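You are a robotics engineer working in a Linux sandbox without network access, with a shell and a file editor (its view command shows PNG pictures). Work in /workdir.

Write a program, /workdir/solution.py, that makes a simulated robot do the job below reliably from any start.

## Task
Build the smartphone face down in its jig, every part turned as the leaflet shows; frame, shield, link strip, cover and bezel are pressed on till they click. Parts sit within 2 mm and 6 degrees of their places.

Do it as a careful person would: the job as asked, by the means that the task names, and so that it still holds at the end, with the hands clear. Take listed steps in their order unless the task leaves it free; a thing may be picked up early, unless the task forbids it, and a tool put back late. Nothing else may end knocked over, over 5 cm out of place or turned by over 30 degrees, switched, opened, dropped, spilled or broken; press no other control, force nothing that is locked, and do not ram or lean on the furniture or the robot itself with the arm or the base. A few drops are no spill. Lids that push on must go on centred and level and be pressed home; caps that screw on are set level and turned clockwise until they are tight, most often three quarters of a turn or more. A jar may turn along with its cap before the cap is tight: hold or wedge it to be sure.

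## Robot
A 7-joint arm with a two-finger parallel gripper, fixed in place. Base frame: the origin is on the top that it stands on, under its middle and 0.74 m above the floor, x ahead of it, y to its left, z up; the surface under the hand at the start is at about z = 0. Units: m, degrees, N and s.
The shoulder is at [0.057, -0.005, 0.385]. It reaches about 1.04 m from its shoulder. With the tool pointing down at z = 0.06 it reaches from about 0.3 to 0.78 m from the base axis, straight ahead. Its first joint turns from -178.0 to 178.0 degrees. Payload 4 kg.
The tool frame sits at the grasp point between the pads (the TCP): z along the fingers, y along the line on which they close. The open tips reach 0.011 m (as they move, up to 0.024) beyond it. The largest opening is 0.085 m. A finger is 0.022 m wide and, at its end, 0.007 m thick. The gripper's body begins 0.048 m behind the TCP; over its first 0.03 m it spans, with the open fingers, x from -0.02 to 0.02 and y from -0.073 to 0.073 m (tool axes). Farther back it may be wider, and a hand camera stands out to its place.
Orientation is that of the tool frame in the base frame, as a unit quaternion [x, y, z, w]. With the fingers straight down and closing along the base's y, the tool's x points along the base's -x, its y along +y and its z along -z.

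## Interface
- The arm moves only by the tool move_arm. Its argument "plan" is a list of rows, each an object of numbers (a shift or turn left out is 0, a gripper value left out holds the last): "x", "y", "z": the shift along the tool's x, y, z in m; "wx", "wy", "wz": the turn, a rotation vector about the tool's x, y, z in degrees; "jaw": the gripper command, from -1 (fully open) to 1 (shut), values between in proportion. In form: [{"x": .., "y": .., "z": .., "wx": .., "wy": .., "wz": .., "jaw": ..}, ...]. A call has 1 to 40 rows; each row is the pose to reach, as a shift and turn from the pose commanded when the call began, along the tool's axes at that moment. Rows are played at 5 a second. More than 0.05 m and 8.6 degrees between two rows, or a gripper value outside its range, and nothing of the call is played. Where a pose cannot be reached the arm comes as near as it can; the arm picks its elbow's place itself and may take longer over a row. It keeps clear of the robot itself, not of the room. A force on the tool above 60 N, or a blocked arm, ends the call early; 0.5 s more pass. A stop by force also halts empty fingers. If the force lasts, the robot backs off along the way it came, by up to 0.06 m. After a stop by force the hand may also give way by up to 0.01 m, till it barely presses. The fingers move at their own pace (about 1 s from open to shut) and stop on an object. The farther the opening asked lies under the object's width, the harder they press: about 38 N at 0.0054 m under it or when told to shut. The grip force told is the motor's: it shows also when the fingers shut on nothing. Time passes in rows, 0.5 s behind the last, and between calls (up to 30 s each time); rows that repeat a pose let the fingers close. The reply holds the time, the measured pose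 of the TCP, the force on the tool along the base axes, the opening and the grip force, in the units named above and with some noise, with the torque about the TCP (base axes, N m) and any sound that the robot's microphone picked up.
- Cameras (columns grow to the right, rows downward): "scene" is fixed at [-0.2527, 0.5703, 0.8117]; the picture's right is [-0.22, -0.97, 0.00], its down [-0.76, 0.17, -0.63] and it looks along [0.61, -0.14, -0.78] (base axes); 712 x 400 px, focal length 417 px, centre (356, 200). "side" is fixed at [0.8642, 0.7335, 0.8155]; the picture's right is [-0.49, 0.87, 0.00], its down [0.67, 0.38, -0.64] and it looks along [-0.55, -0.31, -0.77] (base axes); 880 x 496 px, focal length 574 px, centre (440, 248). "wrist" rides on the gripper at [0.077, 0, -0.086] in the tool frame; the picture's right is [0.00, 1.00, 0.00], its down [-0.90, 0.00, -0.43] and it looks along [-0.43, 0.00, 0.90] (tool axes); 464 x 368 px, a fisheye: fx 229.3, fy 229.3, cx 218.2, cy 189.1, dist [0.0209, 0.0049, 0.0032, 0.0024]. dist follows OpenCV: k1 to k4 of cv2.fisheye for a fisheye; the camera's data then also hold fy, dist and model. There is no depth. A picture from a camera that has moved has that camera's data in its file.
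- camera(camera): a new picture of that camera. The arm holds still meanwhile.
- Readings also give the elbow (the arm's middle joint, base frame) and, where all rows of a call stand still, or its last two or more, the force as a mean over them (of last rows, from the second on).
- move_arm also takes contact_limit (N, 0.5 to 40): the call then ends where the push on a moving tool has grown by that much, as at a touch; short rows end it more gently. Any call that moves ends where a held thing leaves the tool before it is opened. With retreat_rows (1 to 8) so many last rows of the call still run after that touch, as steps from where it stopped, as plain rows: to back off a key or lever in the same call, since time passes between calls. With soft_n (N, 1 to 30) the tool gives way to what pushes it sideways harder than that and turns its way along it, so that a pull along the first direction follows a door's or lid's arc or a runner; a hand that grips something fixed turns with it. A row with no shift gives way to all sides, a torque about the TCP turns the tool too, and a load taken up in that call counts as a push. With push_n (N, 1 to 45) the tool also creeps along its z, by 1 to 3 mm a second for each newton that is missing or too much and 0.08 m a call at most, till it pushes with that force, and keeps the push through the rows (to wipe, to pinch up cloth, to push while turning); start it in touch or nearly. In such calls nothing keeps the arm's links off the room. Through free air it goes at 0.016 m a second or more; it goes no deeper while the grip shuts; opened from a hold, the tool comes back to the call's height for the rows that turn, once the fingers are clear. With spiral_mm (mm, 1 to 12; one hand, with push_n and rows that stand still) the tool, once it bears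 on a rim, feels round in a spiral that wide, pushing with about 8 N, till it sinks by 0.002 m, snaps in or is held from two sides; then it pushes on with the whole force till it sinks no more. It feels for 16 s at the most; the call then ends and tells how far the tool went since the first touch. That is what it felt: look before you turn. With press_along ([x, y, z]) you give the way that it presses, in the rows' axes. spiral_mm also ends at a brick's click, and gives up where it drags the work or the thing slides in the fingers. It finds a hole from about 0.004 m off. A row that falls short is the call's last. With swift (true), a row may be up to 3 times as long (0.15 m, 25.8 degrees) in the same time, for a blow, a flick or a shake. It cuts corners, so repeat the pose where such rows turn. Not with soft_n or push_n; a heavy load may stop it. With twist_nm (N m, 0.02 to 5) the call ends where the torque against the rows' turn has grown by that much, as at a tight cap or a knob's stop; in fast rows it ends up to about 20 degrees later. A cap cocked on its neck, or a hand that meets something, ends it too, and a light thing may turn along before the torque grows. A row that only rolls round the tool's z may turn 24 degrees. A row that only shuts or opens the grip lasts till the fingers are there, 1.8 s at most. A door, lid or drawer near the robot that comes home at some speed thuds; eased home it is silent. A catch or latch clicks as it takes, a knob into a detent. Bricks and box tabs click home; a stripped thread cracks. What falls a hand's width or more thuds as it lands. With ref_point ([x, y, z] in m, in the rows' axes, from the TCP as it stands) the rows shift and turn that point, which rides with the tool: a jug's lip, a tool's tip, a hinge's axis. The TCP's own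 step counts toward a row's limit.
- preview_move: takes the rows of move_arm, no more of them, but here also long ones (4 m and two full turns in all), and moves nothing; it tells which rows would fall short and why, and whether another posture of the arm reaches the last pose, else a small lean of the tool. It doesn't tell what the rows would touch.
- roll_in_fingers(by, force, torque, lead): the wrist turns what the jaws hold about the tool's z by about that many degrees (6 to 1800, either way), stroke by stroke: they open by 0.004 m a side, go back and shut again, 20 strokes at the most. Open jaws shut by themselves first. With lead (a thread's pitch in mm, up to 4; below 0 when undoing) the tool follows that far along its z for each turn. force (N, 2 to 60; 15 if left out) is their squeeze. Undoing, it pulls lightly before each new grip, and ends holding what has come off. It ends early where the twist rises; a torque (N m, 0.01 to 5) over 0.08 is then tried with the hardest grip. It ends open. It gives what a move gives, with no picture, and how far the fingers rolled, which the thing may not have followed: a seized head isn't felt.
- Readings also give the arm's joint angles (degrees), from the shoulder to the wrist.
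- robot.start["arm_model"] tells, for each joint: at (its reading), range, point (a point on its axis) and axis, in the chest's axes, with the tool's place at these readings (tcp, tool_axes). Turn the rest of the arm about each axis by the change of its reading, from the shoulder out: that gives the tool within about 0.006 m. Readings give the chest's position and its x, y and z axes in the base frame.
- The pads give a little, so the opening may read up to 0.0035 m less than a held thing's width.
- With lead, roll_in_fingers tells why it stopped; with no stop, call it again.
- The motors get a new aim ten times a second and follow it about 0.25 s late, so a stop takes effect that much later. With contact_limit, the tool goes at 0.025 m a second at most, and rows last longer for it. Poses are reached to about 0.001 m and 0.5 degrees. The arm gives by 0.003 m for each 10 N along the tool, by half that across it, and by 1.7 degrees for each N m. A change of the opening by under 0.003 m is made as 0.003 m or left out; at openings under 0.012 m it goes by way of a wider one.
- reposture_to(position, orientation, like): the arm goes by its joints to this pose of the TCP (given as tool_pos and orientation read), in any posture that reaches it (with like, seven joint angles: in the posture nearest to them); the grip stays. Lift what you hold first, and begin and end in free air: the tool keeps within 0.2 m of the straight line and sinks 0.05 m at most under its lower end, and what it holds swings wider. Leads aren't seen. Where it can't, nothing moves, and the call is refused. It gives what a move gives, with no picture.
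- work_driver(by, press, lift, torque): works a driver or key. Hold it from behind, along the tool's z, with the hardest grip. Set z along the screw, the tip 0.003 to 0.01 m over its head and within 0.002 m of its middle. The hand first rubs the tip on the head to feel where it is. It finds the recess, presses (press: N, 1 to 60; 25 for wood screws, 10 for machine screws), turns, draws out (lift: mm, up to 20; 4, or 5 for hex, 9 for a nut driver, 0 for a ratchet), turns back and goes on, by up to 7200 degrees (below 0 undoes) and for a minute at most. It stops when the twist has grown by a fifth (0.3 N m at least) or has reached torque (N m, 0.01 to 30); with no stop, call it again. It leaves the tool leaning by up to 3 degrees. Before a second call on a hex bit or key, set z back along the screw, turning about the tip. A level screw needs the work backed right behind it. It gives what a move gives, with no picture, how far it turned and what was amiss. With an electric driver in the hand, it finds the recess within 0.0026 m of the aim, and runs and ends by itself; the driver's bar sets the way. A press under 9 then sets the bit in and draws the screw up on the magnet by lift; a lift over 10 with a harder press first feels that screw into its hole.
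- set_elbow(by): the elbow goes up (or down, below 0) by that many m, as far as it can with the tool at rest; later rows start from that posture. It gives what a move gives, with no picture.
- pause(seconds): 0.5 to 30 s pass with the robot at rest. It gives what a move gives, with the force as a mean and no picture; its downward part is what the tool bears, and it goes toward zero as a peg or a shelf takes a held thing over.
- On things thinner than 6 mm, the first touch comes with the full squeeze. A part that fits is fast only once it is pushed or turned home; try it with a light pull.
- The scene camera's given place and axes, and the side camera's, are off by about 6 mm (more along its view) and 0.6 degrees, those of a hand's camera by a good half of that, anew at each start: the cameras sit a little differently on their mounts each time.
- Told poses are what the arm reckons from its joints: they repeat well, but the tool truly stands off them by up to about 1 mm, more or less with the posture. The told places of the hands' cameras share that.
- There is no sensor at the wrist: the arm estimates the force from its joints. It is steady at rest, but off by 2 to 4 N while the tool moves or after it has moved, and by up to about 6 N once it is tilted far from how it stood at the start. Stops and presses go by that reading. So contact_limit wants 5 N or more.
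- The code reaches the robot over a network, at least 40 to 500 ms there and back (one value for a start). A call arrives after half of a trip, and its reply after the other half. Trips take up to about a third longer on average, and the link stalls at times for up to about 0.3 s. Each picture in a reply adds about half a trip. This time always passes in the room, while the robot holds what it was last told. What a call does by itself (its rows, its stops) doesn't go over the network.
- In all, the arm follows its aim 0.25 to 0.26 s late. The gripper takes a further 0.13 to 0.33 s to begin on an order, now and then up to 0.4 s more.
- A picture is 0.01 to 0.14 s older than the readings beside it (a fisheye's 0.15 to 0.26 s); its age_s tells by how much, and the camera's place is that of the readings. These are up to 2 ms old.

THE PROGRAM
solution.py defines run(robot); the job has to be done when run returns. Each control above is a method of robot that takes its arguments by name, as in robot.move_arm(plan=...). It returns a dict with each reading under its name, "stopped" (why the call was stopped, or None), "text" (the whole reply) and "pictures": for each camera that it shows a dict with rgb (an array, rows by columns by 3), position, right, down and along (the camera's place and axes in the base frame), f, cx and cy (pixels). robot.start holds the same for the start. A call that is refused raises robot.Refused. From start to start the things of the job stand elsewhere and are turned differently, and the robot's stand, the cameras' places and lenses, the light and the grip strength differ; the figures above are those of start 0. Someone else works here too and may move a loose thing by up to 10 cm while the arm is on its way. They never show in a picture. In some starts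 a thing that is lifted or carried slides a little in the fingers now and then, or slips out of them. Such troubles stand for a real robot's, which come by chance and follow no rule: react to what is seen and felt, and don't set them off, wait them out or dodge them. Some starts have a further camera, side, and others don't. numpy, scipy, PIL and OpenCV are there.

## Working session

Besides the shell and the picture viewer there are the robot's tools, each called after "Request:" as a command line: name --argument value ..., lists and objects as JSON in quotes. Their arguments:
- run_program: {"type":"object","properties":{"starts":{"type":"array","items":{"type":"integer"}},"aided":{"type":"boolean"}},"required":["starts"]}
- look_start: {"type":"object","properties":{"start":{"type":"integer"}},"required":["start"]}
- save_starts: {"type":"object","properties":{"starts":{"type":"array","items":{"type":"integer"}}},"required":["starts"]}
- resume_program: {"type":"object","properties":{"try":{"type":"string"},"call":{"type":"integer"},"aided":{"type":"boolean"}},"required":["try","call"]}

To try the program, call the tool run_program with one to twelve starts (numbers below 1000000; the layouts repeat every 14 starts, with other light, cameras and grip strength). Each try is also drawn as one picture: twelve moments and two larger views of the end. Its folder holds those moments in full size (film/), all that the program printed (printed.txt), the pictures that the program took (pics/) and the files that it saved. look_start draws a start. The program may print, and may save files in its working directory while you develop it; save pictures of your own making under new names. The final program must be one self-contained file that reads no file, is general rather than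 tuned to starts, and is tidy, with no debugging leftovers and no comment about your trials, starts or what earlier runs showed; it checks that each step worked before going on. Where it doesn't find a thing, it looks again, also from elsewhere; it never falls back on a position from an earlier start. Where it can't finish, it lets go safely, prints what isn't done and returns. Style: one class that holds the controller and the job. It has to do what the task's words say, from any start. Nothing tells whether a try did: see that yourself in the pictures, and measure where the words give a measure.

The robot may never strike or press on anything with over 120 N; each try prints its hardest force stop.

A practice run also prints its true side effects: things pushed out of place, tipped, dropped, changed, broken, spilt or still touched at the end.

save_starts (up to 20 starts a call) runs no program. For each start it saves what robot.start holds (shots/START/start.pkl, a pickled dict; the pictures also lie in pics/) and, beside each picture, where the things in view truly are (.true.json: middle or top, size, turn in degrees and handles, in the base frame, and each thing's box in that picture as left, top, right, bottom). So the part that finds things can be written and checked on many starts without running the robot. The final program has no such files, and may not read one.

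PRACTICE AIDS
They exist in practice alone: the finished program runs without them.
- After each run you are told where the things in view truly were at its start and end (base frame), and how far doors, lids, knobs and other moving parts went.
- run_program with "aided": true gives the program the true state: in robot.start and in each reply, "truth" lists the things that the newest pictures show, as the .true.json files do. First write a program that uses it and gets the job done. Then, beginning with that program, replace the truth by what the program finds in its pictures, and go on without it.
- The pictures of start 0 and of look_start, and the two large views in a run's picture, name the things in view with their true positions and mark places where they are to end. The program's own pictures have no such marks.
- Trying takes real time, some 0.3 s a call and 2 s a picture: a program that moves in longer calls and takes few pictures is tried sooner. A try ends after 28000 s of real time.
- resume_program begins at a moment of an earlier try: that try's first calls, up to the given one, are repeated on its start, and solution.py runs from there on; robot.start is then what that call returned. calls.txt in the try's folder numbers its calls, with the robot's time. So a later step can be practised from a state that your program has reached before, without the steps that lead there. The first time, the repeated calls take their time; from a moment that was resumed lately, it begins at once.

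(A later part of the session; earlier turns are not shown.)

```bash
cd /workdir; ls; wc -l src/*; cat src/00_head.py src/10_init.py
```

```text
ba.py
body.py
cal0.npy
cal0.py
cal1.npy
cal1.py
dev.py
e_id.py
e_job.py
e_survey.py
lib0.py
lib1.py
meas.py
mk.py
off.py
off2.py
pics
runs
shots
solution.py
src
start0
t1.py
t2.py
t3.py
t4.py
t5.py
tmp
truth.py
viz.py
   94 src/00_head.py
   33 src/10_init.py
  324 src/20_vision.py
  167 src/30_arm.py
  197 src/40_find.py
   58 src/50_plan.py
  125 src/60_job.py
    4 src/90_run.py
 1002 total
"""Builds the smartphone in its jig, in the order and the turn that the leaflet shows."""
import contextlib
import itertools

import cv2
import numpy as np
from scipy.spatial.transform import Rotation

MM = 1e-3
DEG = np.pi / 180

# Typical look of each surface, and how far its hue may stray.
COLOURS = {
    'table': ((130, 157, 138), .06), 'tray': ((86, 108, 148), .11), 'dark': ((60, 61, 61), .09),
    'grey': ((175, 177, 178), .06), 'white': ((225, 222, 212), .06), 'red': ((190, 75, 63), .2),
    'orange': ((215, 145, 85), .15), 'yellow': ((222, 192, 62), .18), 'gold': ((215, 185, 85), .2),
    'copper': ((200, 120, 65), .19), 'teal': ((68, 142, 128), .13), 'green': ((62, 120, 82), .14),
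    'blue': ((48, 88, 145), .15), 'slate': ((85, 85, 85), .07),
}

# The stands that are moulded into the small tray, by the part that each is made for: (x, y, width, length) in mm.
STANDS = {
    'battery': (-95, 48, 43, 46), 'main board': (-5, 62, 43, 21), 'shield': (68, 62, 15, 16),
    'bezel': (-80, -14, 25, 12), 'loudspeaker': (-10, 0, 12, 12), 'charging board': (44, 0, 16, 12),
    'link strip': (108, -28, 10, 60), 'earpiece': (-108, -62, 17, 12), 'gold camera': (-58, -62, 10, 12),
    'silver camera': (-10, -62, 12, 12), 'motor': (40, -62, 10, 12),
}

# Each thing is a stack of plates: (x, y, width, length, bottom, top, colour), in mm from the middle of
# its underside, with y toward the top end of the phone. A length of 0 makes the plate a disc.
MODELS = {
    'jig': [(0, 0, 100, 166, 0, 13.3, 'slate'), (0, 0, 48, 112, 13.3, 20, 'red')]
    + [(a * 32.4, b * 57, 3.6, 20, 13.3, 26, 'white') for a in (-1, 1) for b in (-1, 1)]
    + [(a * 24.2, b * 65.3, 13, 3.4, 13.3, 26, 'white') for a in (-1, 1) for b in (-1, 1)],
    'display': [(0, 0, 60, 126, 0, 3, 'dark'), (0, 0, 55.3, 121.3, 3, 3, 'grey'), (0, 2.8, 46.5, 54.8, 3, 3, 'orange'),
                (0, -46.9, 22.2, 20.3, 3, 3, 'orange'), (0, -45, 9, 7.2, 3, 3, 'dark'), (0, 54.2, 5.8, 0, 3, 3, 'dark')],
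    'frame': [(0, 0, 60, 126, 0, 3, 'grey')]
    + [(a * 17.7, -14.35, 8.8, 46.2, 3, 3, 'yellow') for a in (-1, 1)]
    + [(a * 27.55, 0, 1.6, 123.4, 3, 5, 'dark') for a in (-1, 1)]
    + [(0, y, 53.5, 1.6, 3, 5, 'dark') for y in (-60.9, -43.3, 14.6, 43.7, 60.9)]
    + [(x, y, 1.6, 16, 3, 5, 'dark') for x, y in ((-10.35, -52.1), (12.4, -52.1), (-4.45, 52.3), (10.6, 52.3))],
    'motor': [(0, 0, 12.7, 14.8, 0, 5.8, 'grey'), (0, 0, 8.8, 0, 5.8, 5.8, 'red')],
    'charging board': [(0, 0, 20.1, 14.8, 0, 3, 'blue'), (-1.1, -4, 8.7, 6.8, 3, 4.7, 'grey'),
                       (0, 4.2, 10.1, 4, 3, 4.5, 'dark'), (0, 4.2, 8, 1.4, 4.5, 4.5, 'gold')],
    'loudspeaker': [(0, 0, 14.8, 14.8, 0, 5.7, 'dark'), (0, 0, 10.7, 11.3, 5.7, 5.7, 'grey'),
                    (0, 0, 7.6, 8.3, 5.7, 5.7, 'dark')],
    'silver camera': [(0, 0, 14.5, 14.6, 0, 5.4, 'grey'), (0, 0, 11, 0, 5.4, 7.2, 'dark')],
    'gold camera': [(0, 0, 12.6, 14.6, 0, 5.2, 'gold'), (0, 0, 8.2, 0, 5.2, 7, 'dark')],
    'earpiece': [(0, 0, 20.7, 14.7, 0, 6, 'white'), (0, 0, 14.5, 4.8, 6, 6, 'dark')],
    'main board': [(0, 0, 52.3, 26.2, 0, 3.5, 'green'), (-15.6, 0, 15.6, 16.6, 3.5, 5.6, 'dark'),
                   (3, 4.5, 8, 9.2, 3.5, 4.2, 'dark'), (17, -3, 13.8, 13.8, 3.5, 4.4, 'grey'),
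                   (1, -8.5, 10.1, 4, 3.5, 4.5, 'dark'), (1, -8.5, 8, 1.4, 4.5, 4.5, 'gold')],
    'battery': [(0, 0, 52.1, 54.7, 0, 5, 'dark'), (0, 23, 51.8, 8.7, 5, 5, 'yellow')],
    'shield': [(0, 0, 18.5, 19.5, 0, 2.8, 'copper')],
    'link strip': [(0, 0, 10, 62.6, .8, 1.5, 'orange')] + [(0, b * 34.1, 11.8, 5.8, 0, 2.2, 'grey') for b in (-1, 1)],
    'cover': [(0, 0, 60, 126, 0, 9, 'teal'), (10.6, 52.3, 27, 11, 9, 11, 'dark')],
    'bezel': [(0, 0, 30.1, 14.1, 0, 4.2, 'dark')] + [(a * 7.5, 0, 10.3, 0, 4.2, 4.2, 'grey') for a in (-1, 1)]
    + [(a * 7.5, 0, 8.2, 0, 4.2, 4.2, 'dark') for a in (-1, 1)],
    'small tray': [(0, 0, 300, 210, 0, 4, 'tray')] + [(*stand, 4, 11, 'tray') for stand in STANDS.values()]
    + [(a * 147.5, 0, 5, 210, 0, 11, 'tray') for a in (-1, 1)] + [(0, b * 102.5, 300, 5, 0, 11, 'tray') for b in (-1, 1)],
    'large tray': [(0, 0, 300, 190, 0, 4, 'tray'), (0, 0, 50, 116, 4, 11, 'tray'), (92, 0, 50, 116, 4, 11, 'tray')]
    + [(a * 147.5, 0, 5, 190, 0, 11, 'tray') for a in (-1, 1)] + [(0, b * 92.5, 300, 5, 0, 11, 'tray') for b in (-1, 1)],
}

# The steps of the leaflet: each part, what it sits on, and where on that (mm). All are turned as the jig is.
STEPS = {
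    'display': ('jig', (0, 0, 20)),
    'frame': ('display', (0, 0, 3)),
    'motor': ('frame', (20, -52.1, 3)),
    'charging board': ('frame', (1, -52.1, 3)),
    'loudspeaker': ('frame', (-18.95, -52.1, 3)),
    'silver camera': ('frame', (19.05, 52.3, 3)),
    'gold camera': ('frame', (3.05, 52.3, 3)),
    'earpiece': ('frame', (-16, 52.3, 3)),
    'main board': ('frame', (0, 29.15, 3)),
    'battery': ('frame', (0, -14.3, 3)),
    'shield': ('main board', (-15.6, 0, 3.5)),
    'link strip': ('frame', (1, -13.65, 6.5)),
    'cover': ('frame', (0, 0, 3)),
    'bezel': ('cover', (10.6, 52.3, 9)),
}
# In how many turns a thing looks the same.
SYMMETRY = {'loudspeaker': 4, 'silver camera': 4, 'motor': 2, 'gold camera': 2, 'earpiece': 2, 'shield': 2,
            'link strip': 2, 'bezel': 2, 'small tray': 2, 'large tray': 2}
CLICKING = ('frame', 'shield', 'link strip', 'cover', 'bezel')

FACE_DOWN = np.diag([-1.0, 1.0, -1.0, 1.0])
CAMERA = np.array([.077, 0, -.086])
SIGHT = np.array([-np.sin(17 * DEG), 0, np.cos(17 * DEG)])
PAD = np.array([0, 0, .02])
CRUISE = .048
PLAY = .008
RELEASE = .004
LEAFLET = np.array([.21, .1485, .002])


class Trouble(Exception):
    """A step went wrong in a way that a new attempt may mend."""


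class OutOfReach(Trouble):
    """The arm cannot get to a pose."""


class PhoneBuilder:
    """The controller of the arm and the job that it does."""

    def __init__(self, robot):
        self.robot = robot
        self.models = {name: self.build_model(plates) for name, plates in MODELS.items()}
        self.poses = {}
        self.done = []
        self.overview = []
        self.table = 0.0
        self.cameras = [name for name in robot.start['pictures'] if name != 'wrist']
        self.held = self.grip = self.leaflet = None
        self.mount = np.eye(4)
        self.balance = np.ones(3, np.float32)
        chain, chest = robot.start['arm_model'], np.array(robot.start['chest position'])
        axes = np.array(chain['axis'])
        self.chain = list(zip(np.array(chain['point']) + chest, axes / np.linalg.norm(axes, axis=1)[:, None],
                              np.radians(chain['at'])))
        self.limits = np.radians(chain['range'])
        self.chain_end = self.pose(chain['tcp'] + chest, Rotation.from_matrix(np.transpose(chain['tool_axes'])).as_rotvec())
        self.shoulder = np.append(self.chain[0][0][:2], chest[2])
        self.note(robot.start)
```

```bash
cd /workdir; cat src/20_vision.py src/30_arm.py
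```

```text
    # ------------------------------------------------------------------ geometry

    @staticmethod
    def pose(position=(0, 0, 0), turn=(0, 0, 0)):
        """A 4 x 4 pose from a position and a rotation vector."""
        matrix = np.eye(4)
        matrix[:3, :3] = cv2.Rodrigues(np.array(turn, float))[0]
        matrix[:3, 3] = position
        return matrix

    @staticmethod
    def apply(pose, points):
        return points @ pose[:3, :3].T + pose[:3, 3]

    @staticmethod
    def turn_of(pose):
        return Rotation.from_matrix(pose[:3, :3]).as_rotvec()

    @staticmethod
    def yaw_of(pose):
        return np.arctan2(pose[1, 0] - pose[0, 1], pose[0, 0] + pose[1, 1])

    @staticmethod
    def tilt_of(pose):
        return np.arccos(min(1, abs(pose[2, 2])))

    def level(self, pose):
        return self.pose(pose[:3, 3], (0, 0, self.yaw_of(pose)))

    def shifted(self, pose, shift):
        return self.pose(shift) @ pose

    def gap(self, first, second):
        """The shift and the turn that lead from the first pose to the second, along the axes of the first."""
        between = np.linalg.inv(first) @ second
        return between[:3, 3], self.turn_of(between)

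    # ------------------------------------------------------------------ models

    def build_model(self, plates):
        """Turns a stack of plates into boxes, and into sample points on the edges that show from above."""
        shape = np.array([plate[:6] for plate in plates], float) * MM
        disc = shape[:, 3] == 0
        shape[disc, 3] = shape[disc, 2]
        half = shape[:, 2:4] / 2
        solid = shape[:, 5] > shape[:, 4]
        model = dict(shape=shape, disc=disc, colours=[plate[6] for plate in plates],
                     size=np.append(2 * (abs(shape[:, :2]) + half).max(0), shape[:, 5].max()),
                     middles=np.c_[shape[:, :2], shape[:, 4:6].mean(1)][solid],
                     halves=np.c_[half * np.where(disc, .8, 1)[:, None], (shape[:, 5] - shape[:, 4]) / 2][solid])
        spacing = np.clip(model['size'][:2].mean() / 40, .7 * MM, 4 * MM)
        points, normals, owners = [], [], []
        for index, middle in enumerate(shape[:, :2]):
            if disc[index]:
                angles = np.linspace(0, 2 * np.pi, int(2 * np.pi * half[index, 0] / spacing) + 4, endpoint=False)
                outward = np.c_[np.cos(angles), np.sin(angles)]
                rim = outward * half[index]
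            else:
                rim, outward = [], []
                for normal in np.array([(1, 0), (-1, 0), (0, 1), (0, -1)]):
                    side = abs(normal[::-1]) * half[index]
                    run = .88 * side.sum() - .5 * MM
                    for share in np.linspace(-1, 1, int(2 * run / spacing) + 1) if run > spacing / 2 else ():
                        rim.append(normal * half[index] + abs(normal[::-1]) * run * share)
                        outward.append(normal)
            points += list(middle + np.array(rim))
            normals += list(outward)
            owners += [index] * len(rim)
        points, normals, owners = np.array(points), np.array(normals, float), np.array(owners)
        inner = self.top_plate(model, points - .25 * MM * normals)
        outer = self.top_plate(model, points + .25 * MM * normals)
        names = np.array(model['colours'] + [''])
        keep = (inner == owners) & (names[inner] != names[outer]) & ((outer < 0) | (shape[outer, 5] <= shape[inner, 5]))
        inner, outer = inner[keep], outer[keep]
        rgb = np.array([COLOURS[name][0] for name in model['colours']], float)
        step = (rgb[outer] - rgb[inner]) * (outer >= 0)[:, None]
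        model.update(points=np.c_[points[keep], shape[inner, 5]], normals=np.c_[normals[keep], np.zeros(keep.sum())],
                     feet=np.where(outer < 0, shape[inner, 4], shape[outer, 5]), inner=names[inner], outline=outer < 0,
                     step=step / np.maximum(np.linalg.norm(step, axis=1), 1)[:, None])
        return model

    @staticmethod
    def top_plate(model, points):
        """For each point of the plan view, the index of the plate that shows there, or -1."""
        found = np.full(points.shape[:-1], -1)
        for index in np.argsort(model['shape'][:, 5], kind='stable'):
            offset = abs(points - model['shape'][index, :2]) / (model['shape'][index, 2:4] / 2)
            found[(np.linalg.norm(offset, axis=-1) if model['disc'][index] else offset.max(-1)) <= 1] = index
        return found

    def boxes_of(self, name, pose):
        return pose, self.models[name]['middles'], self.models[name]['halves']

    @staticmethod
    def tip_reach(width):
        """How far the finger tips stand beyond the grasp point at an opening."""
        return np.sqrt((57.5 * MM) ** 2 - (width / 2 - 5.5 * MM) ** 2) - 33.2 * MM

    def hand_boxes(self, tool, width):
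        """The fingers, their links and the gripper's body."""
        tip, inner = self.tip_reach(width), width / 2
        middles = [(0, 0, -.098)]
        halves = [(.038, .04, .05)]
        for side in (-1, 1):
            middles += [(0, side * (inner + .0035), tip - .019), (0, side * (inner + .011), tip - .036),
                        (0, side * (inner + .03) / 2 + side * .008, tip - .068)]
            halves += [(.011, .0035, .019), (.012, .011, .014), (.02, (inner + .04) / 2, .024)]
        return tool, np.array(middles), np.array(halves)

    def hidden(self, points, eye, bodies, margin=0.0):
        """Which of the points lie behind one of the bodies (pose, box middles, box half sizes), seen from the eye."""
        result = np.zeros(len(points), bool)
        for pose, middles, halves in bodies:
            back = np.linalg.inv(pose)
            start = self.apply(back, points)
            ray = self.apply(back, eye) - start
            ray[abs(ray) < 1e-9] = 1e-9
            grown = halves + (margin, margin, 0)
            low = (middles - grown - start[:, None]) / ray[:, None]
            high = (middles + grown - start[:, None]) / ray[:, None]
            enter, leave = np.minimum(low, high).max(2), np.maximum(low, high).min(2)
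            result |= (leave > np.maximum(enter, 0) + .002).any(1)
        return result

    # ------------------------------------------------------------------ pictures

    def view_of(self, picture, hand=None):
        view = dict(picture, image=picture['rgb'] * (self.balance if hand else np.float32(1)), hand=hand, mounted=np.eye(4))
        view['mounted'][:3] = np.c_[picture['right'], picture['down'], picture['along'], picture['position']]
        return view

    def eye_of(self, view):
        return view['mounted'] @ self.mount if view['hand'] else view['mounted']

    def project(self, view, points):
        """The pixels of points in the base frame, and whether they are in the picture."""
        eye = self.eye_of(view)
        local = (points - eye[:3, 3]) @ eye[:3, :3]
        radius = np.hypot(local[..., 0], local[..., 1]) + 1e-12
        angle = np.arctan2(radius, local[..., 2])
        if view.get('model') == 'fisheye':
            scale = angle * np.polyval(np.append(view['dist'][::-1], 1), angle ** 2) / radius
        else:
            scale = 1 / np.maximum(local[..., 2], 1e-3)
        pixels = local[..., :2] * scale[..., None] * (view['f'], view.get('fy', view['f'])) + (view['cx'], view['cy'])
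        rows, columns = view['image'].shape[:2]
        inside = (pixels > 3).all(-1) & (pixels < (columns - 4, rows - 4)).all(-1) & (angle < 57 * DEG)
        return pixels, inside

    @staticmethod
    def sample(view, pixels):
        flat = pixels.reshape(len(pixels), -1, 2).astype(np.float32)
        values = cv2.remap(view['image'], flat, None, cv2.INTER_CUBIC, borderMode=cv2.BORDER_REPLICATE)
        return values.reshape(pixels.shape[:-1] + (3,))

    @staticmethod
    def hue_of(rgb):
        red, green, blue = np.moveaxis(np.asarray(rgb, np.float32), -1, 0)
        mean = (red + green + blue) / 3 + 12
        return np.stack([(red - green) / mean, ((red + green) / 2 - blue) / mean], -1) * .7

    def likeness(self, rgb, colour):
        """How well pixels match a colour, from 0 to 1. Bright metal loses its hue in a highlight."""
        typical, spread = COLOURS[colour]
        match = 1 / (1 + (((self.hue_of(rgb) - self.hue_of(typical)) / spread) ** 2).sum(-1) ** 2 / 2)
        light = rgb.mean(-1)
        if colour == 'dark':
            return match * np.clip((135 - light) / 55, 0, 1)
        if colour == 'slate':
            return match * np.clip((185 - light) / 50, 0, 1)
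        if colour in ('grey', 'white'):
            return match * np.clip((light - 60) / 55, 0, 1)
        if colour in ('gold', 'copper'):
            return np.maximum(match, np.clip((light - 190) / 40, 0, 1) * np.clip((rgb[..., 0] - rgb[..., 2]) / 30, 0, 1))
        return match

    # ------------------------------------------------------------------ fitting a model to pictures

    def match_edges(self, name, pose, view, reach, bodies):
        """Looks for each visible edge point of a model within reach pixels of where the pose puts it.

        Returns the points, how the edge's pixel offset grows as they move, the offsets found and their weights.
        """
        model, eye = self.models[name], self.eye_of(view)[:3, 3]
        normals = model['normals'] @ pose[:3, :3].T
        tops = self.apply(pose, model['points'])
        feet = self.apply(pose, np.c_[model['points'][:, :2], model['feet']])
        facing = ((eye - tops) * normals).sum(1) > 0
        black = np.isin(model['inner'], ('dark', 'slate', 'tray'))
        points = np.where((facing & black)[:, None], feet, tops)
        pixels, inside = self.project(view, points)
        slope = np.stack([self.project(view, points + axis)[0] - pixels for axis in np.eye(3) * 1e-5], -1) / 1e-5
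        along = np.einsum('nij,nj->ni', slope, np.cross(pose[:3, 2], normals))
        along /= np.linalg.norm(along, axis=1)[:, None]
        across = along[:, ::-1] * (-1, 1)
        gradient = np.einsum('ni,nij->nj', across, slope)
        flank = abs((gradient * (tops - feet)).sum(1)) * (facing & ~black)
        trust = np.where(flank > 3.5, .25, np.exp(-(flank / .8) ** 2))
        seen = inside & (trust > .1) & ~self.hidden(points + normals * .1 * MM, eye, [self.boxes_of(name, pose)])
        seen[seen] = ~self.hidden(points[seen], eye, bodies, .6 * MM)
        if view['hand']:
            seen[seen] = ~self.hidden(points[seen], eye, [view['hand']], -.6 * MM if name == self.held else 2 * MM)
        if not seen.any():
            return np.zeros((0, 3)), np.zeros((0, 3)), np.zeros(0), np.zeros(0), np.zeros(0)
        offsets = np.arange(-reach - 2, reach + 2.01, .25)
        lines = pixels[seen, None] + across[seen, None] * offsets[:, None]
        profile = sum(self.sample(view, lines + along[seen, None] * side) for side in (-1, 0, 1)) / 3
        change = profile[:, 12:-4] - profile[:, 4:-12]
        strength = np.where(model['outline'][seen, None], np.linalg.norm(change, axis=2),
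                            np.einsum('nsc,nc->ns', change, model['step'][seen]))
        belongs = np.zeros(strength.shape)
        for colour in set(model['inner'][seen]):
            rows = model['inner'][seen] == colour
            within, beyond = self.likeness(profile[rows, 2:-14], colour), self.likeness(profile[rows, 14:-2], colour)
            belongs[rows] = .25 + .75 * np.clip(within * (1.4 - beyond), 0, 1)
        offsets = offsets[8:-8]
        peak = np.zeros(strength.shape, bool)
        peak[:, 1:-1] = (strength[:, 1:-1] >= strength[:, :-2]) & (strength[:, 1:-1] > strength[:, 2:])
        merit = peak * np.sqrt(np.maximum(strength, 0)) * belongs * np.exp(-.5 * (offsets / reach) ** 2)
        rows, best = np.arange(len(merit)), np.clip(merit.argmax(1), 1, len(offsets) - 2)
        before, at, after = (strength[rows, best + k] for k in (-1, 0, 1))
        found = offsets[best] + .125 * np.clip((after - before) / np.maximum(2 * at - before - after, 1e-6), -1, 1)
        clear = peak[rows, best] * np.clip((at - 6) / 22, 0, 1) * np.sqrt(belongs[rows, best])
        return points[seen], gradient[seen], found, clear * trust[seen], trust[seen]

    def fit(self, name, pose, views, spread, reaches=(6, 4, 3, 2, 2), bodies=(), calibrate=False):
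        """Moves a pose till the model's edges lie on those in the views; with calibrate, the hand camera too.

        spread tells how far it may be off: along its x, y and z in mm, then about them in degrees.
        Returns the pose and the share of the visible edges that agree with it.
        """
        prior = 1 / (np.array(spread) * np.repeat((MM, DEG), 3)) ** 2
        if calibrate:
            prior = np.r_[prior, [(5 * MM) ** -2] * 3, [(.5 * DEG) ** -2] * 3]
        centre = self.pose((0, 0, self.models[name]['points'][:, 2].mean()))
        first = now = pose @ centre
        share = 0.0
        for reach in reaches:
            terms = []
            for view in views:
                points, gradient, *rest = self.match_edges(name, now @ np.linalg.inv(centre), view, reach, bodies)
                moves = [np.c_[gradient @ frame[:3, :3], np.cross(points - frame[:3, 3], gradient) @ frame[:3, :3]]
                         for frame in (now, self.eye_of(view))]
                terms.append((np.c_[moves[0], -moves[1]][:, :len(prior)], *rest))
            jacobian, found, weight, trust = map(np.concatenate, zip(*terms))
            if trust.sum() < 12:
                return pose, 0.0
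            strayed = np.concatenate(self.gap(first, now) + self.gap(np.eye(4), self.mount))[:len(prior)]
            step = np.zeros(len(prior))
            for scale in np.array([.5, .35, .25, .25]) * reach:
                weighted = jacobian.T * (weight / (1 + ((found - jacobian @ step) / scale) ** 2))
                step = np.linalg.solve(weighted @ jacobian + np.diag(prior), weighted @ found - prior * strayed)
            now = now @ self.pose(step[:3], step[3:6])
            if calibrate:
                self.mount = self.mount @ self.pose(step[6:9], step[9:])
            share = (weight * (abs(found - jacobian @ step) < .8)).sum() / trust.sum()
        return now @ np.linalg.inv(centre), share

    def colour_score(self, name, pose, views, bodies=()):
        """How well the colours on a thing's top agree with the views, from 0 to 1."""
        model = self.models[name]
        grid = np.stack(np.meshgrid(*[np.linspace(-.46, .46, 31) * side for side in model['size'][:2]]), -1).reshape(-1, 2)
        plates = self.top_plate(model, grid)
        points = self.apply(pose, np.c_[grid, model['shape'][plates, 5] + .1 * MM])[plates >= 0]
        colours = np.array(model['colours'])[plates[plates >= 0]]
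        matches = {colour: [] for colour in set(colours)}
        for view in views:
            pixels, seen = self.project(view, points)
            seen &= ~self.hidden(points, self.eye_of(view)[:3, 3], list(bodies) + ([view['hand']] if view['hand'] else []))
            rgb = self.sample(view, pixels[None])[0]
            for colour in matches:
                matches[colour] += list(self.likeness(rgb[seen & (colours == colour)], colour))
        means = [(np.mean(values), np.sqrt(len(values))) for values in matches.values() if values]
        if not means:
            return 0.0
        means, weights = np.array(means).T
        return float(np.exp(np.average(np.log(means + .02), weights=weights)))

    def plan_view(self, view, centre, radius, height, cell):
        """The picture as seen straight from above on a level plane, and where it shows that plane."""
        steps = np.arange(-radius, radius, cell)
        points = np.stack(np.broadcast_arrays(centre[0] + steps[None], centre[1] + steps[:, None], height), -1)
        pixels, seen = self.project(view, points)
        if view['hand']:
            coarse = points[::4, ::4]
            blocked = self.hidden(coarse.reshape(-1, 3), self.eye_of(view)[:3, 3], [view['hand']], 2 * MM)
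            seen &= ~np.kron(blocked.reshape(coarse.shape[:2]), np.ones((4, 4), bool))[:len(steps), :len(steps)]
        return self.sample(view, pixels), seen, points

    def candidates(self, name, view, centre, radius, height, count=3):
        """The likeliest level poses of a thing with its top near a height, by its pattern of colours: (score, pose)."""
        model = self.models[name]
        size = model['size']
        cell = max(.9 * MM, size[:2].mean() / 45)
        span = np.hypot(*size[:2]) / 2 + 4 * cell
        rgb, seen, points = self.plan_view(view, centre, radius + span, height, cell)
        colours = sorted(set(model['colours']))
        maps = {colour: np.where(seen, self.likeness(rgb, colour), .25).astype(np.float32) for colour in colours}
        reach = int(span / cell)
        grid = np.stack(np.meshgrid(*[np.arange(-reach, reach + 1) * cell] * 2), -1)
        best = yaws = 0
        for yaw in np.arange(0, 360, 8 if size[:2].max() > .04 else 15) * DEG:
            local = grid @ self.pose(turn=(0, 0, yaw))[:2, :2]
            plates = self.top_plate(model, local)
            beyond = (abs(local) - size[:2] / 2).max(-1)
            ring = (beyond > cell) & (beyond < 4 * cell)
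            total = weights = 0
            for colour in colours:
                own = np.append(np.array(model['colours']) == colour, False)[plates]
                other = (ring | (plates >= 0)) & ~own
                if own.any():
                    kernel = (own / own.sum() - .7 * other / other.sum()).astype(np.float32)
                    weight = own.sum() ** .25
                    total = total + weight * np.log(np.maximum(cv2.matchTemplate(maps[colour], kernel, cv2.TM_CCORR), 0) + .05)
                    weights += weight
            score = np.exp(total / weights)
            yaws, best = np.where(score > best, yaw, yaws), np.maximum(score, best)
        found = []
        for _ in range(count):
            row, column = np.unravel_index(best.argmax(), best.shape)
            place = points[row + reach, column + reach] - (0, 0, model['points'][:, 2].mean())
            found.append((float(best[row, column]), self.pose(place, (0, 0, yaws[row, column]))))
            cv2.circle(best, (int(column), int(row)), int(size[:2].min() / cell * .6) + 1, 0, -1)
        return found

    # ------------------------------------------------------------------ the arm's reach

    def forward(self, joints):
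        """The tool's pose at these joint angles, and a point and the axis of each joint."""
        pose, points, axes = np.eye(4), [], []
        for (point, axis, zero), angle in zip(self.chain, joints):
            points.append(self.apply(pose, point))
            axes.append(pose[:3, :3] @ axis)
            step = self.pose(turn=axis * (angle - zero))
            step[:3, 3] = point - step[:3, :3] @ point
            pose = pose @ step
        return pose @ self.chain_end, np.array(points), np.array(axes)

    def wrist_of(self, tool):
        """Where the wrist's middle is, seen from the shoulder."""
        return tool[:3, 3] - .3095 * tool[:3, 2] - self.shoulder

    def postures(self, tool):
        """Joint angles with the elbow up that reach a pose clear of their stops and of the leaflet, best first."""
        wrist = self.wrist_of(tool)
        if not .247 < np.linalg.norm(wrist) < .729:
            return
        bearing, free = np.arctan2(wrist[1], wrist[0]), [0, 1, 3, 4, 5, 6]
        for swivel in np.array([0, -.3, .3, -.6, -.9]) * (1 if bearing > 0 else -1):
            joints = np.array([bearing, .6, swivel, 1.6, 0, .9, self.yaw_of(tool @ FACE_DOWN) - bearing + np.pi])
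            for _ in range(40):
                pose, points, axes = self.forward(joints)
                error = np.r_[tool[:3, 3] - pose[:3, 3], .3 * cv2.Rodrigues(tool[:3, :3] @ pose[:3, :3].T)[0].ravel()]
                if np.linalg.norm(error) < 1e-4:
                    joints = (joints + np.pi) % (2 * np.pi) - np.pi
                    inside = (joints > self.limits[:, 0] + 3 * DEG) & (joints < self.limits[:, 1] - 3 * DEG)
                    if inside.all() and self.leaflet_gap(joints) > .025:
                        yield joints
                    break
                jacobian = np.c_[np.cross(axes, pose[:3, 3] - points), .3 * axes].T[:, free]
                step = jacobian.T @ np.linalg.solve(jacobian @ jacobian.T + 1e-5 * np.eye(6), error)
                joints[free] += step * min(1, .4 / abs(step).max())
                joints[3] = max(joints[3], .05)

    def reaches(self, tool):
        return next(self.postures(tool), None) is not None

    def leaflet_gap(self, joints):
        """How far the forearm, the hand and its camera stay from the leaflet."""
        if self.leaflet is None:
            return 1.0
        tool, points, _ = self.forward(joints)
        wrist = self.wrist_of(tool) + self.shoulder
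        balls = np.r_[np.linspace(points[3], wrist, 5), np.linspace(wrist, self.apply(tool, np.array([0, 0, -.02])), 6),
                      [self.apply(tool, CAMERA)]]
        beyond = abs(self.apply(np.linalg.inv(self.leaflet), balls)) - LEAFLET
        return (np.linalg.norm(np.maximum(beyond, 0), axis=1) - np.r_[[.05] * 5, [.06] * 6, .03]).min()

    def hand_points(self, width):
        """The corners of the hand and of its camera, along the tool's axes."""
        _, middles, halves = self.hand_boxes(None, width)
        corners = np.array(list(itertools.product((-1, 1), repeat=3)))
        return np.r_[(middles[:, None] + halves[:, None] * corners).reshape(-1, 3), CAMERA + .022 * corners]

    def lowest(self, tool):
        """The height of the lowest point of the hand and of what it holds."""
        points = self.hand_points(self.width)
        if self.held:
            corners = np.array(list(itertools.product((-.5, .5), (-.5, .5), (0, 1)))) * self.models[self.held]['size']
            points = np.r_[points, self.apply(self.grip, corners)]
        return self.apply(tool, points)[:, 2].min()

    def lifted(self, tool):
        """The pose, raised as far as it takes to pass over all that lies on the table."""
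        return self.shifted(tool, (0, 0, max(0, CRUISE - self.lowest(tool))))

    # ------------------------------------------------------------------ moving

    def note(self, reply):
        self.tool = self.pose(reply['tool_pos'], Rotation.from_quat(reply['orientation']).as_rotvec())
        self.joints = np.radians(reply['joint angles'])
        self.width, self.force = reply['width'], np.array(reply.get('mean force', reply['force']))
        self.reply = reply
        if self.held:
            self.poses[self.held] = self.tool @ self.grip

    def command(self, control, **arguments):
        """Uses one of the robot's controls and keeps the readings that come back."""
        try:
            self.note(getattr(self.robot, control)(**arguments))
        except self.robot.Refused as refusal:
            raise OutOfReach(f'{control} was refused: {refusal}') from None

    def glide(self, target, step=.025, rest=0, **options):
        """Moves the tool in a straight line from where it truly is, by a step for each row."""
        shift, turn = self.gap(self.tool, target)
        count = min(40 - rest, int(max(np.linalg.norm(shift) / step, np.linalg.norm(turn) / (7 * DEG))) + 1)
        rows = [dict(zip(('x', 'y', 'z', 'wx', 'wy', 'wz'), (np.r_[shift, turn / DEG] * min(row / count, 1)).tolist()))
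                for row in range(1, count + rest + 1)]
        self.command('move_arm', plan=rows, **options)

    def settle(self, target, tolerance=.3 * MM, tries=4):
        """Corrects the tool's pose till the readings agree with the target."""
        for _ in range(tries):
            shift, turn = self.gap(self.tool, target)
            if np.linalg.norm(shift) < tolerance and np.linalg.norm(turn) < .4 * DEG:
                return
            self.glide(target)

    def swing(self, target, splits=3):
        """Goes to a pose by the joints, in several hops where one would sag or graze the leaflet."""
        for goal in self.postures(target):
            path = np.linspace(self.joints, goal, 9)[1:-1]
            sags = min(self.lowest(self.forward(joints)[0]) for joints in path) < CRUISE - 5 * MM
            grazes = min(self.leaflet_gap(joints) for joints in path) < .015
            middle = self.lifted(self.forward(path[3])[0])
            if grazes:
                middle = self.shifted(middle, .08 * self.leaflet[:3, 2])
            if splits and (sags or grazes) and self.reaches(middle):
                self.swing(middle, splits - 1)
                return self.swing(target, splits - 1)
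            try:
                self.command('reposture_to', position=target[:3, 3].tolist(), like=np.degrees(goal).tolist(),
                             orientation=Rotation.from_matrix(target[:3, :3]).as_quat().tolist())
            except OutOfReach:
                continue
            if self.reply['stopped'] or np.linalg.norm(self.gap(self.tool, target)[0]) > 5 * MM:
                raise Trouble(f'the arm did not arrive: {self.reply["stopped"]}')
            return
        raise OutOfReach('the arm finds no way there')

    def travel(self, target):
        """Goes straight up to cruising height and then across to that height over a pose."""
        if self.lowest(self.tool) < CRUISE - 3 * MM:
            self.glide(self.lifted(self.tool), step=.012)
        self.swing(self.lifted(target))

    def open_to(self, width):
        self.command('move_arm', plan=[{'jaw': float(np.clip(1 - width / .0425, -1, 1))}])

    # ------------------------------------------------------------------ looking

    def picture(self):
        """A picture from the hand camera, taken once the arm has come to rest."""
        self.command('pause', seconds=.5)
        picture = self.robot.camera(camera='wrist')['pictures']['wrist']
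        return self.view_of(picture, self.hand_boxes(self.tool, self.width))

    def outward(self, point):
        """The axis to turn about so that fingers over a point lean away from the arm's base."""
        way = (point - self.shoulder)[:2]
        return np.array([way[1], -way[0], 0]) / np.linalg.norm(way)

    def look_at(self, point, distance, earlier=()):
        """Takes a picture of a point, from a side that differs from those of earlier views."""
        sides = [self.eye_of(view)[:3, 3] - point for view in earlier]
        options = []
        for yaw, lean in itertools.product(range(0, 360, 30), (0, 12, 24, 36, 48, -12, -24)):
            tool = self.pose(turn=self.outward(point) * lean * DEG) @ self.pose(turn=(0, 0, yaw * DEG)) @ FACE_DOWN
            tool = self.lifted(self.shifted(tool, point - self.apply(tool, CAMERA + distance * SIGHT)))
            side = self.apply(tool, CAMERA) - point
            side /= np.linalg.norm(side)
            apart = min([np.arccos(min(1, side @ other / np.linalg.norm(other))) for other in sides] + [32 * DEG])
            slant = max(0, np.arccos(side[2]) - 22 * DEG)
            turn = np.linalg.norm(self.gap(self.tool, tool)[1])
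            options.append((abs(lean) * DEG + 1.5 * slant + .03 * turn - apart, tool))
        for _, tool in sorted(options, key=lambda option: option[0]):
            with contextlib.suppress(OutOfReach):
                self.travel(tool)
                return dict(self.picture(), middle=point)
        raise OutOfReach('no place to look from')
```

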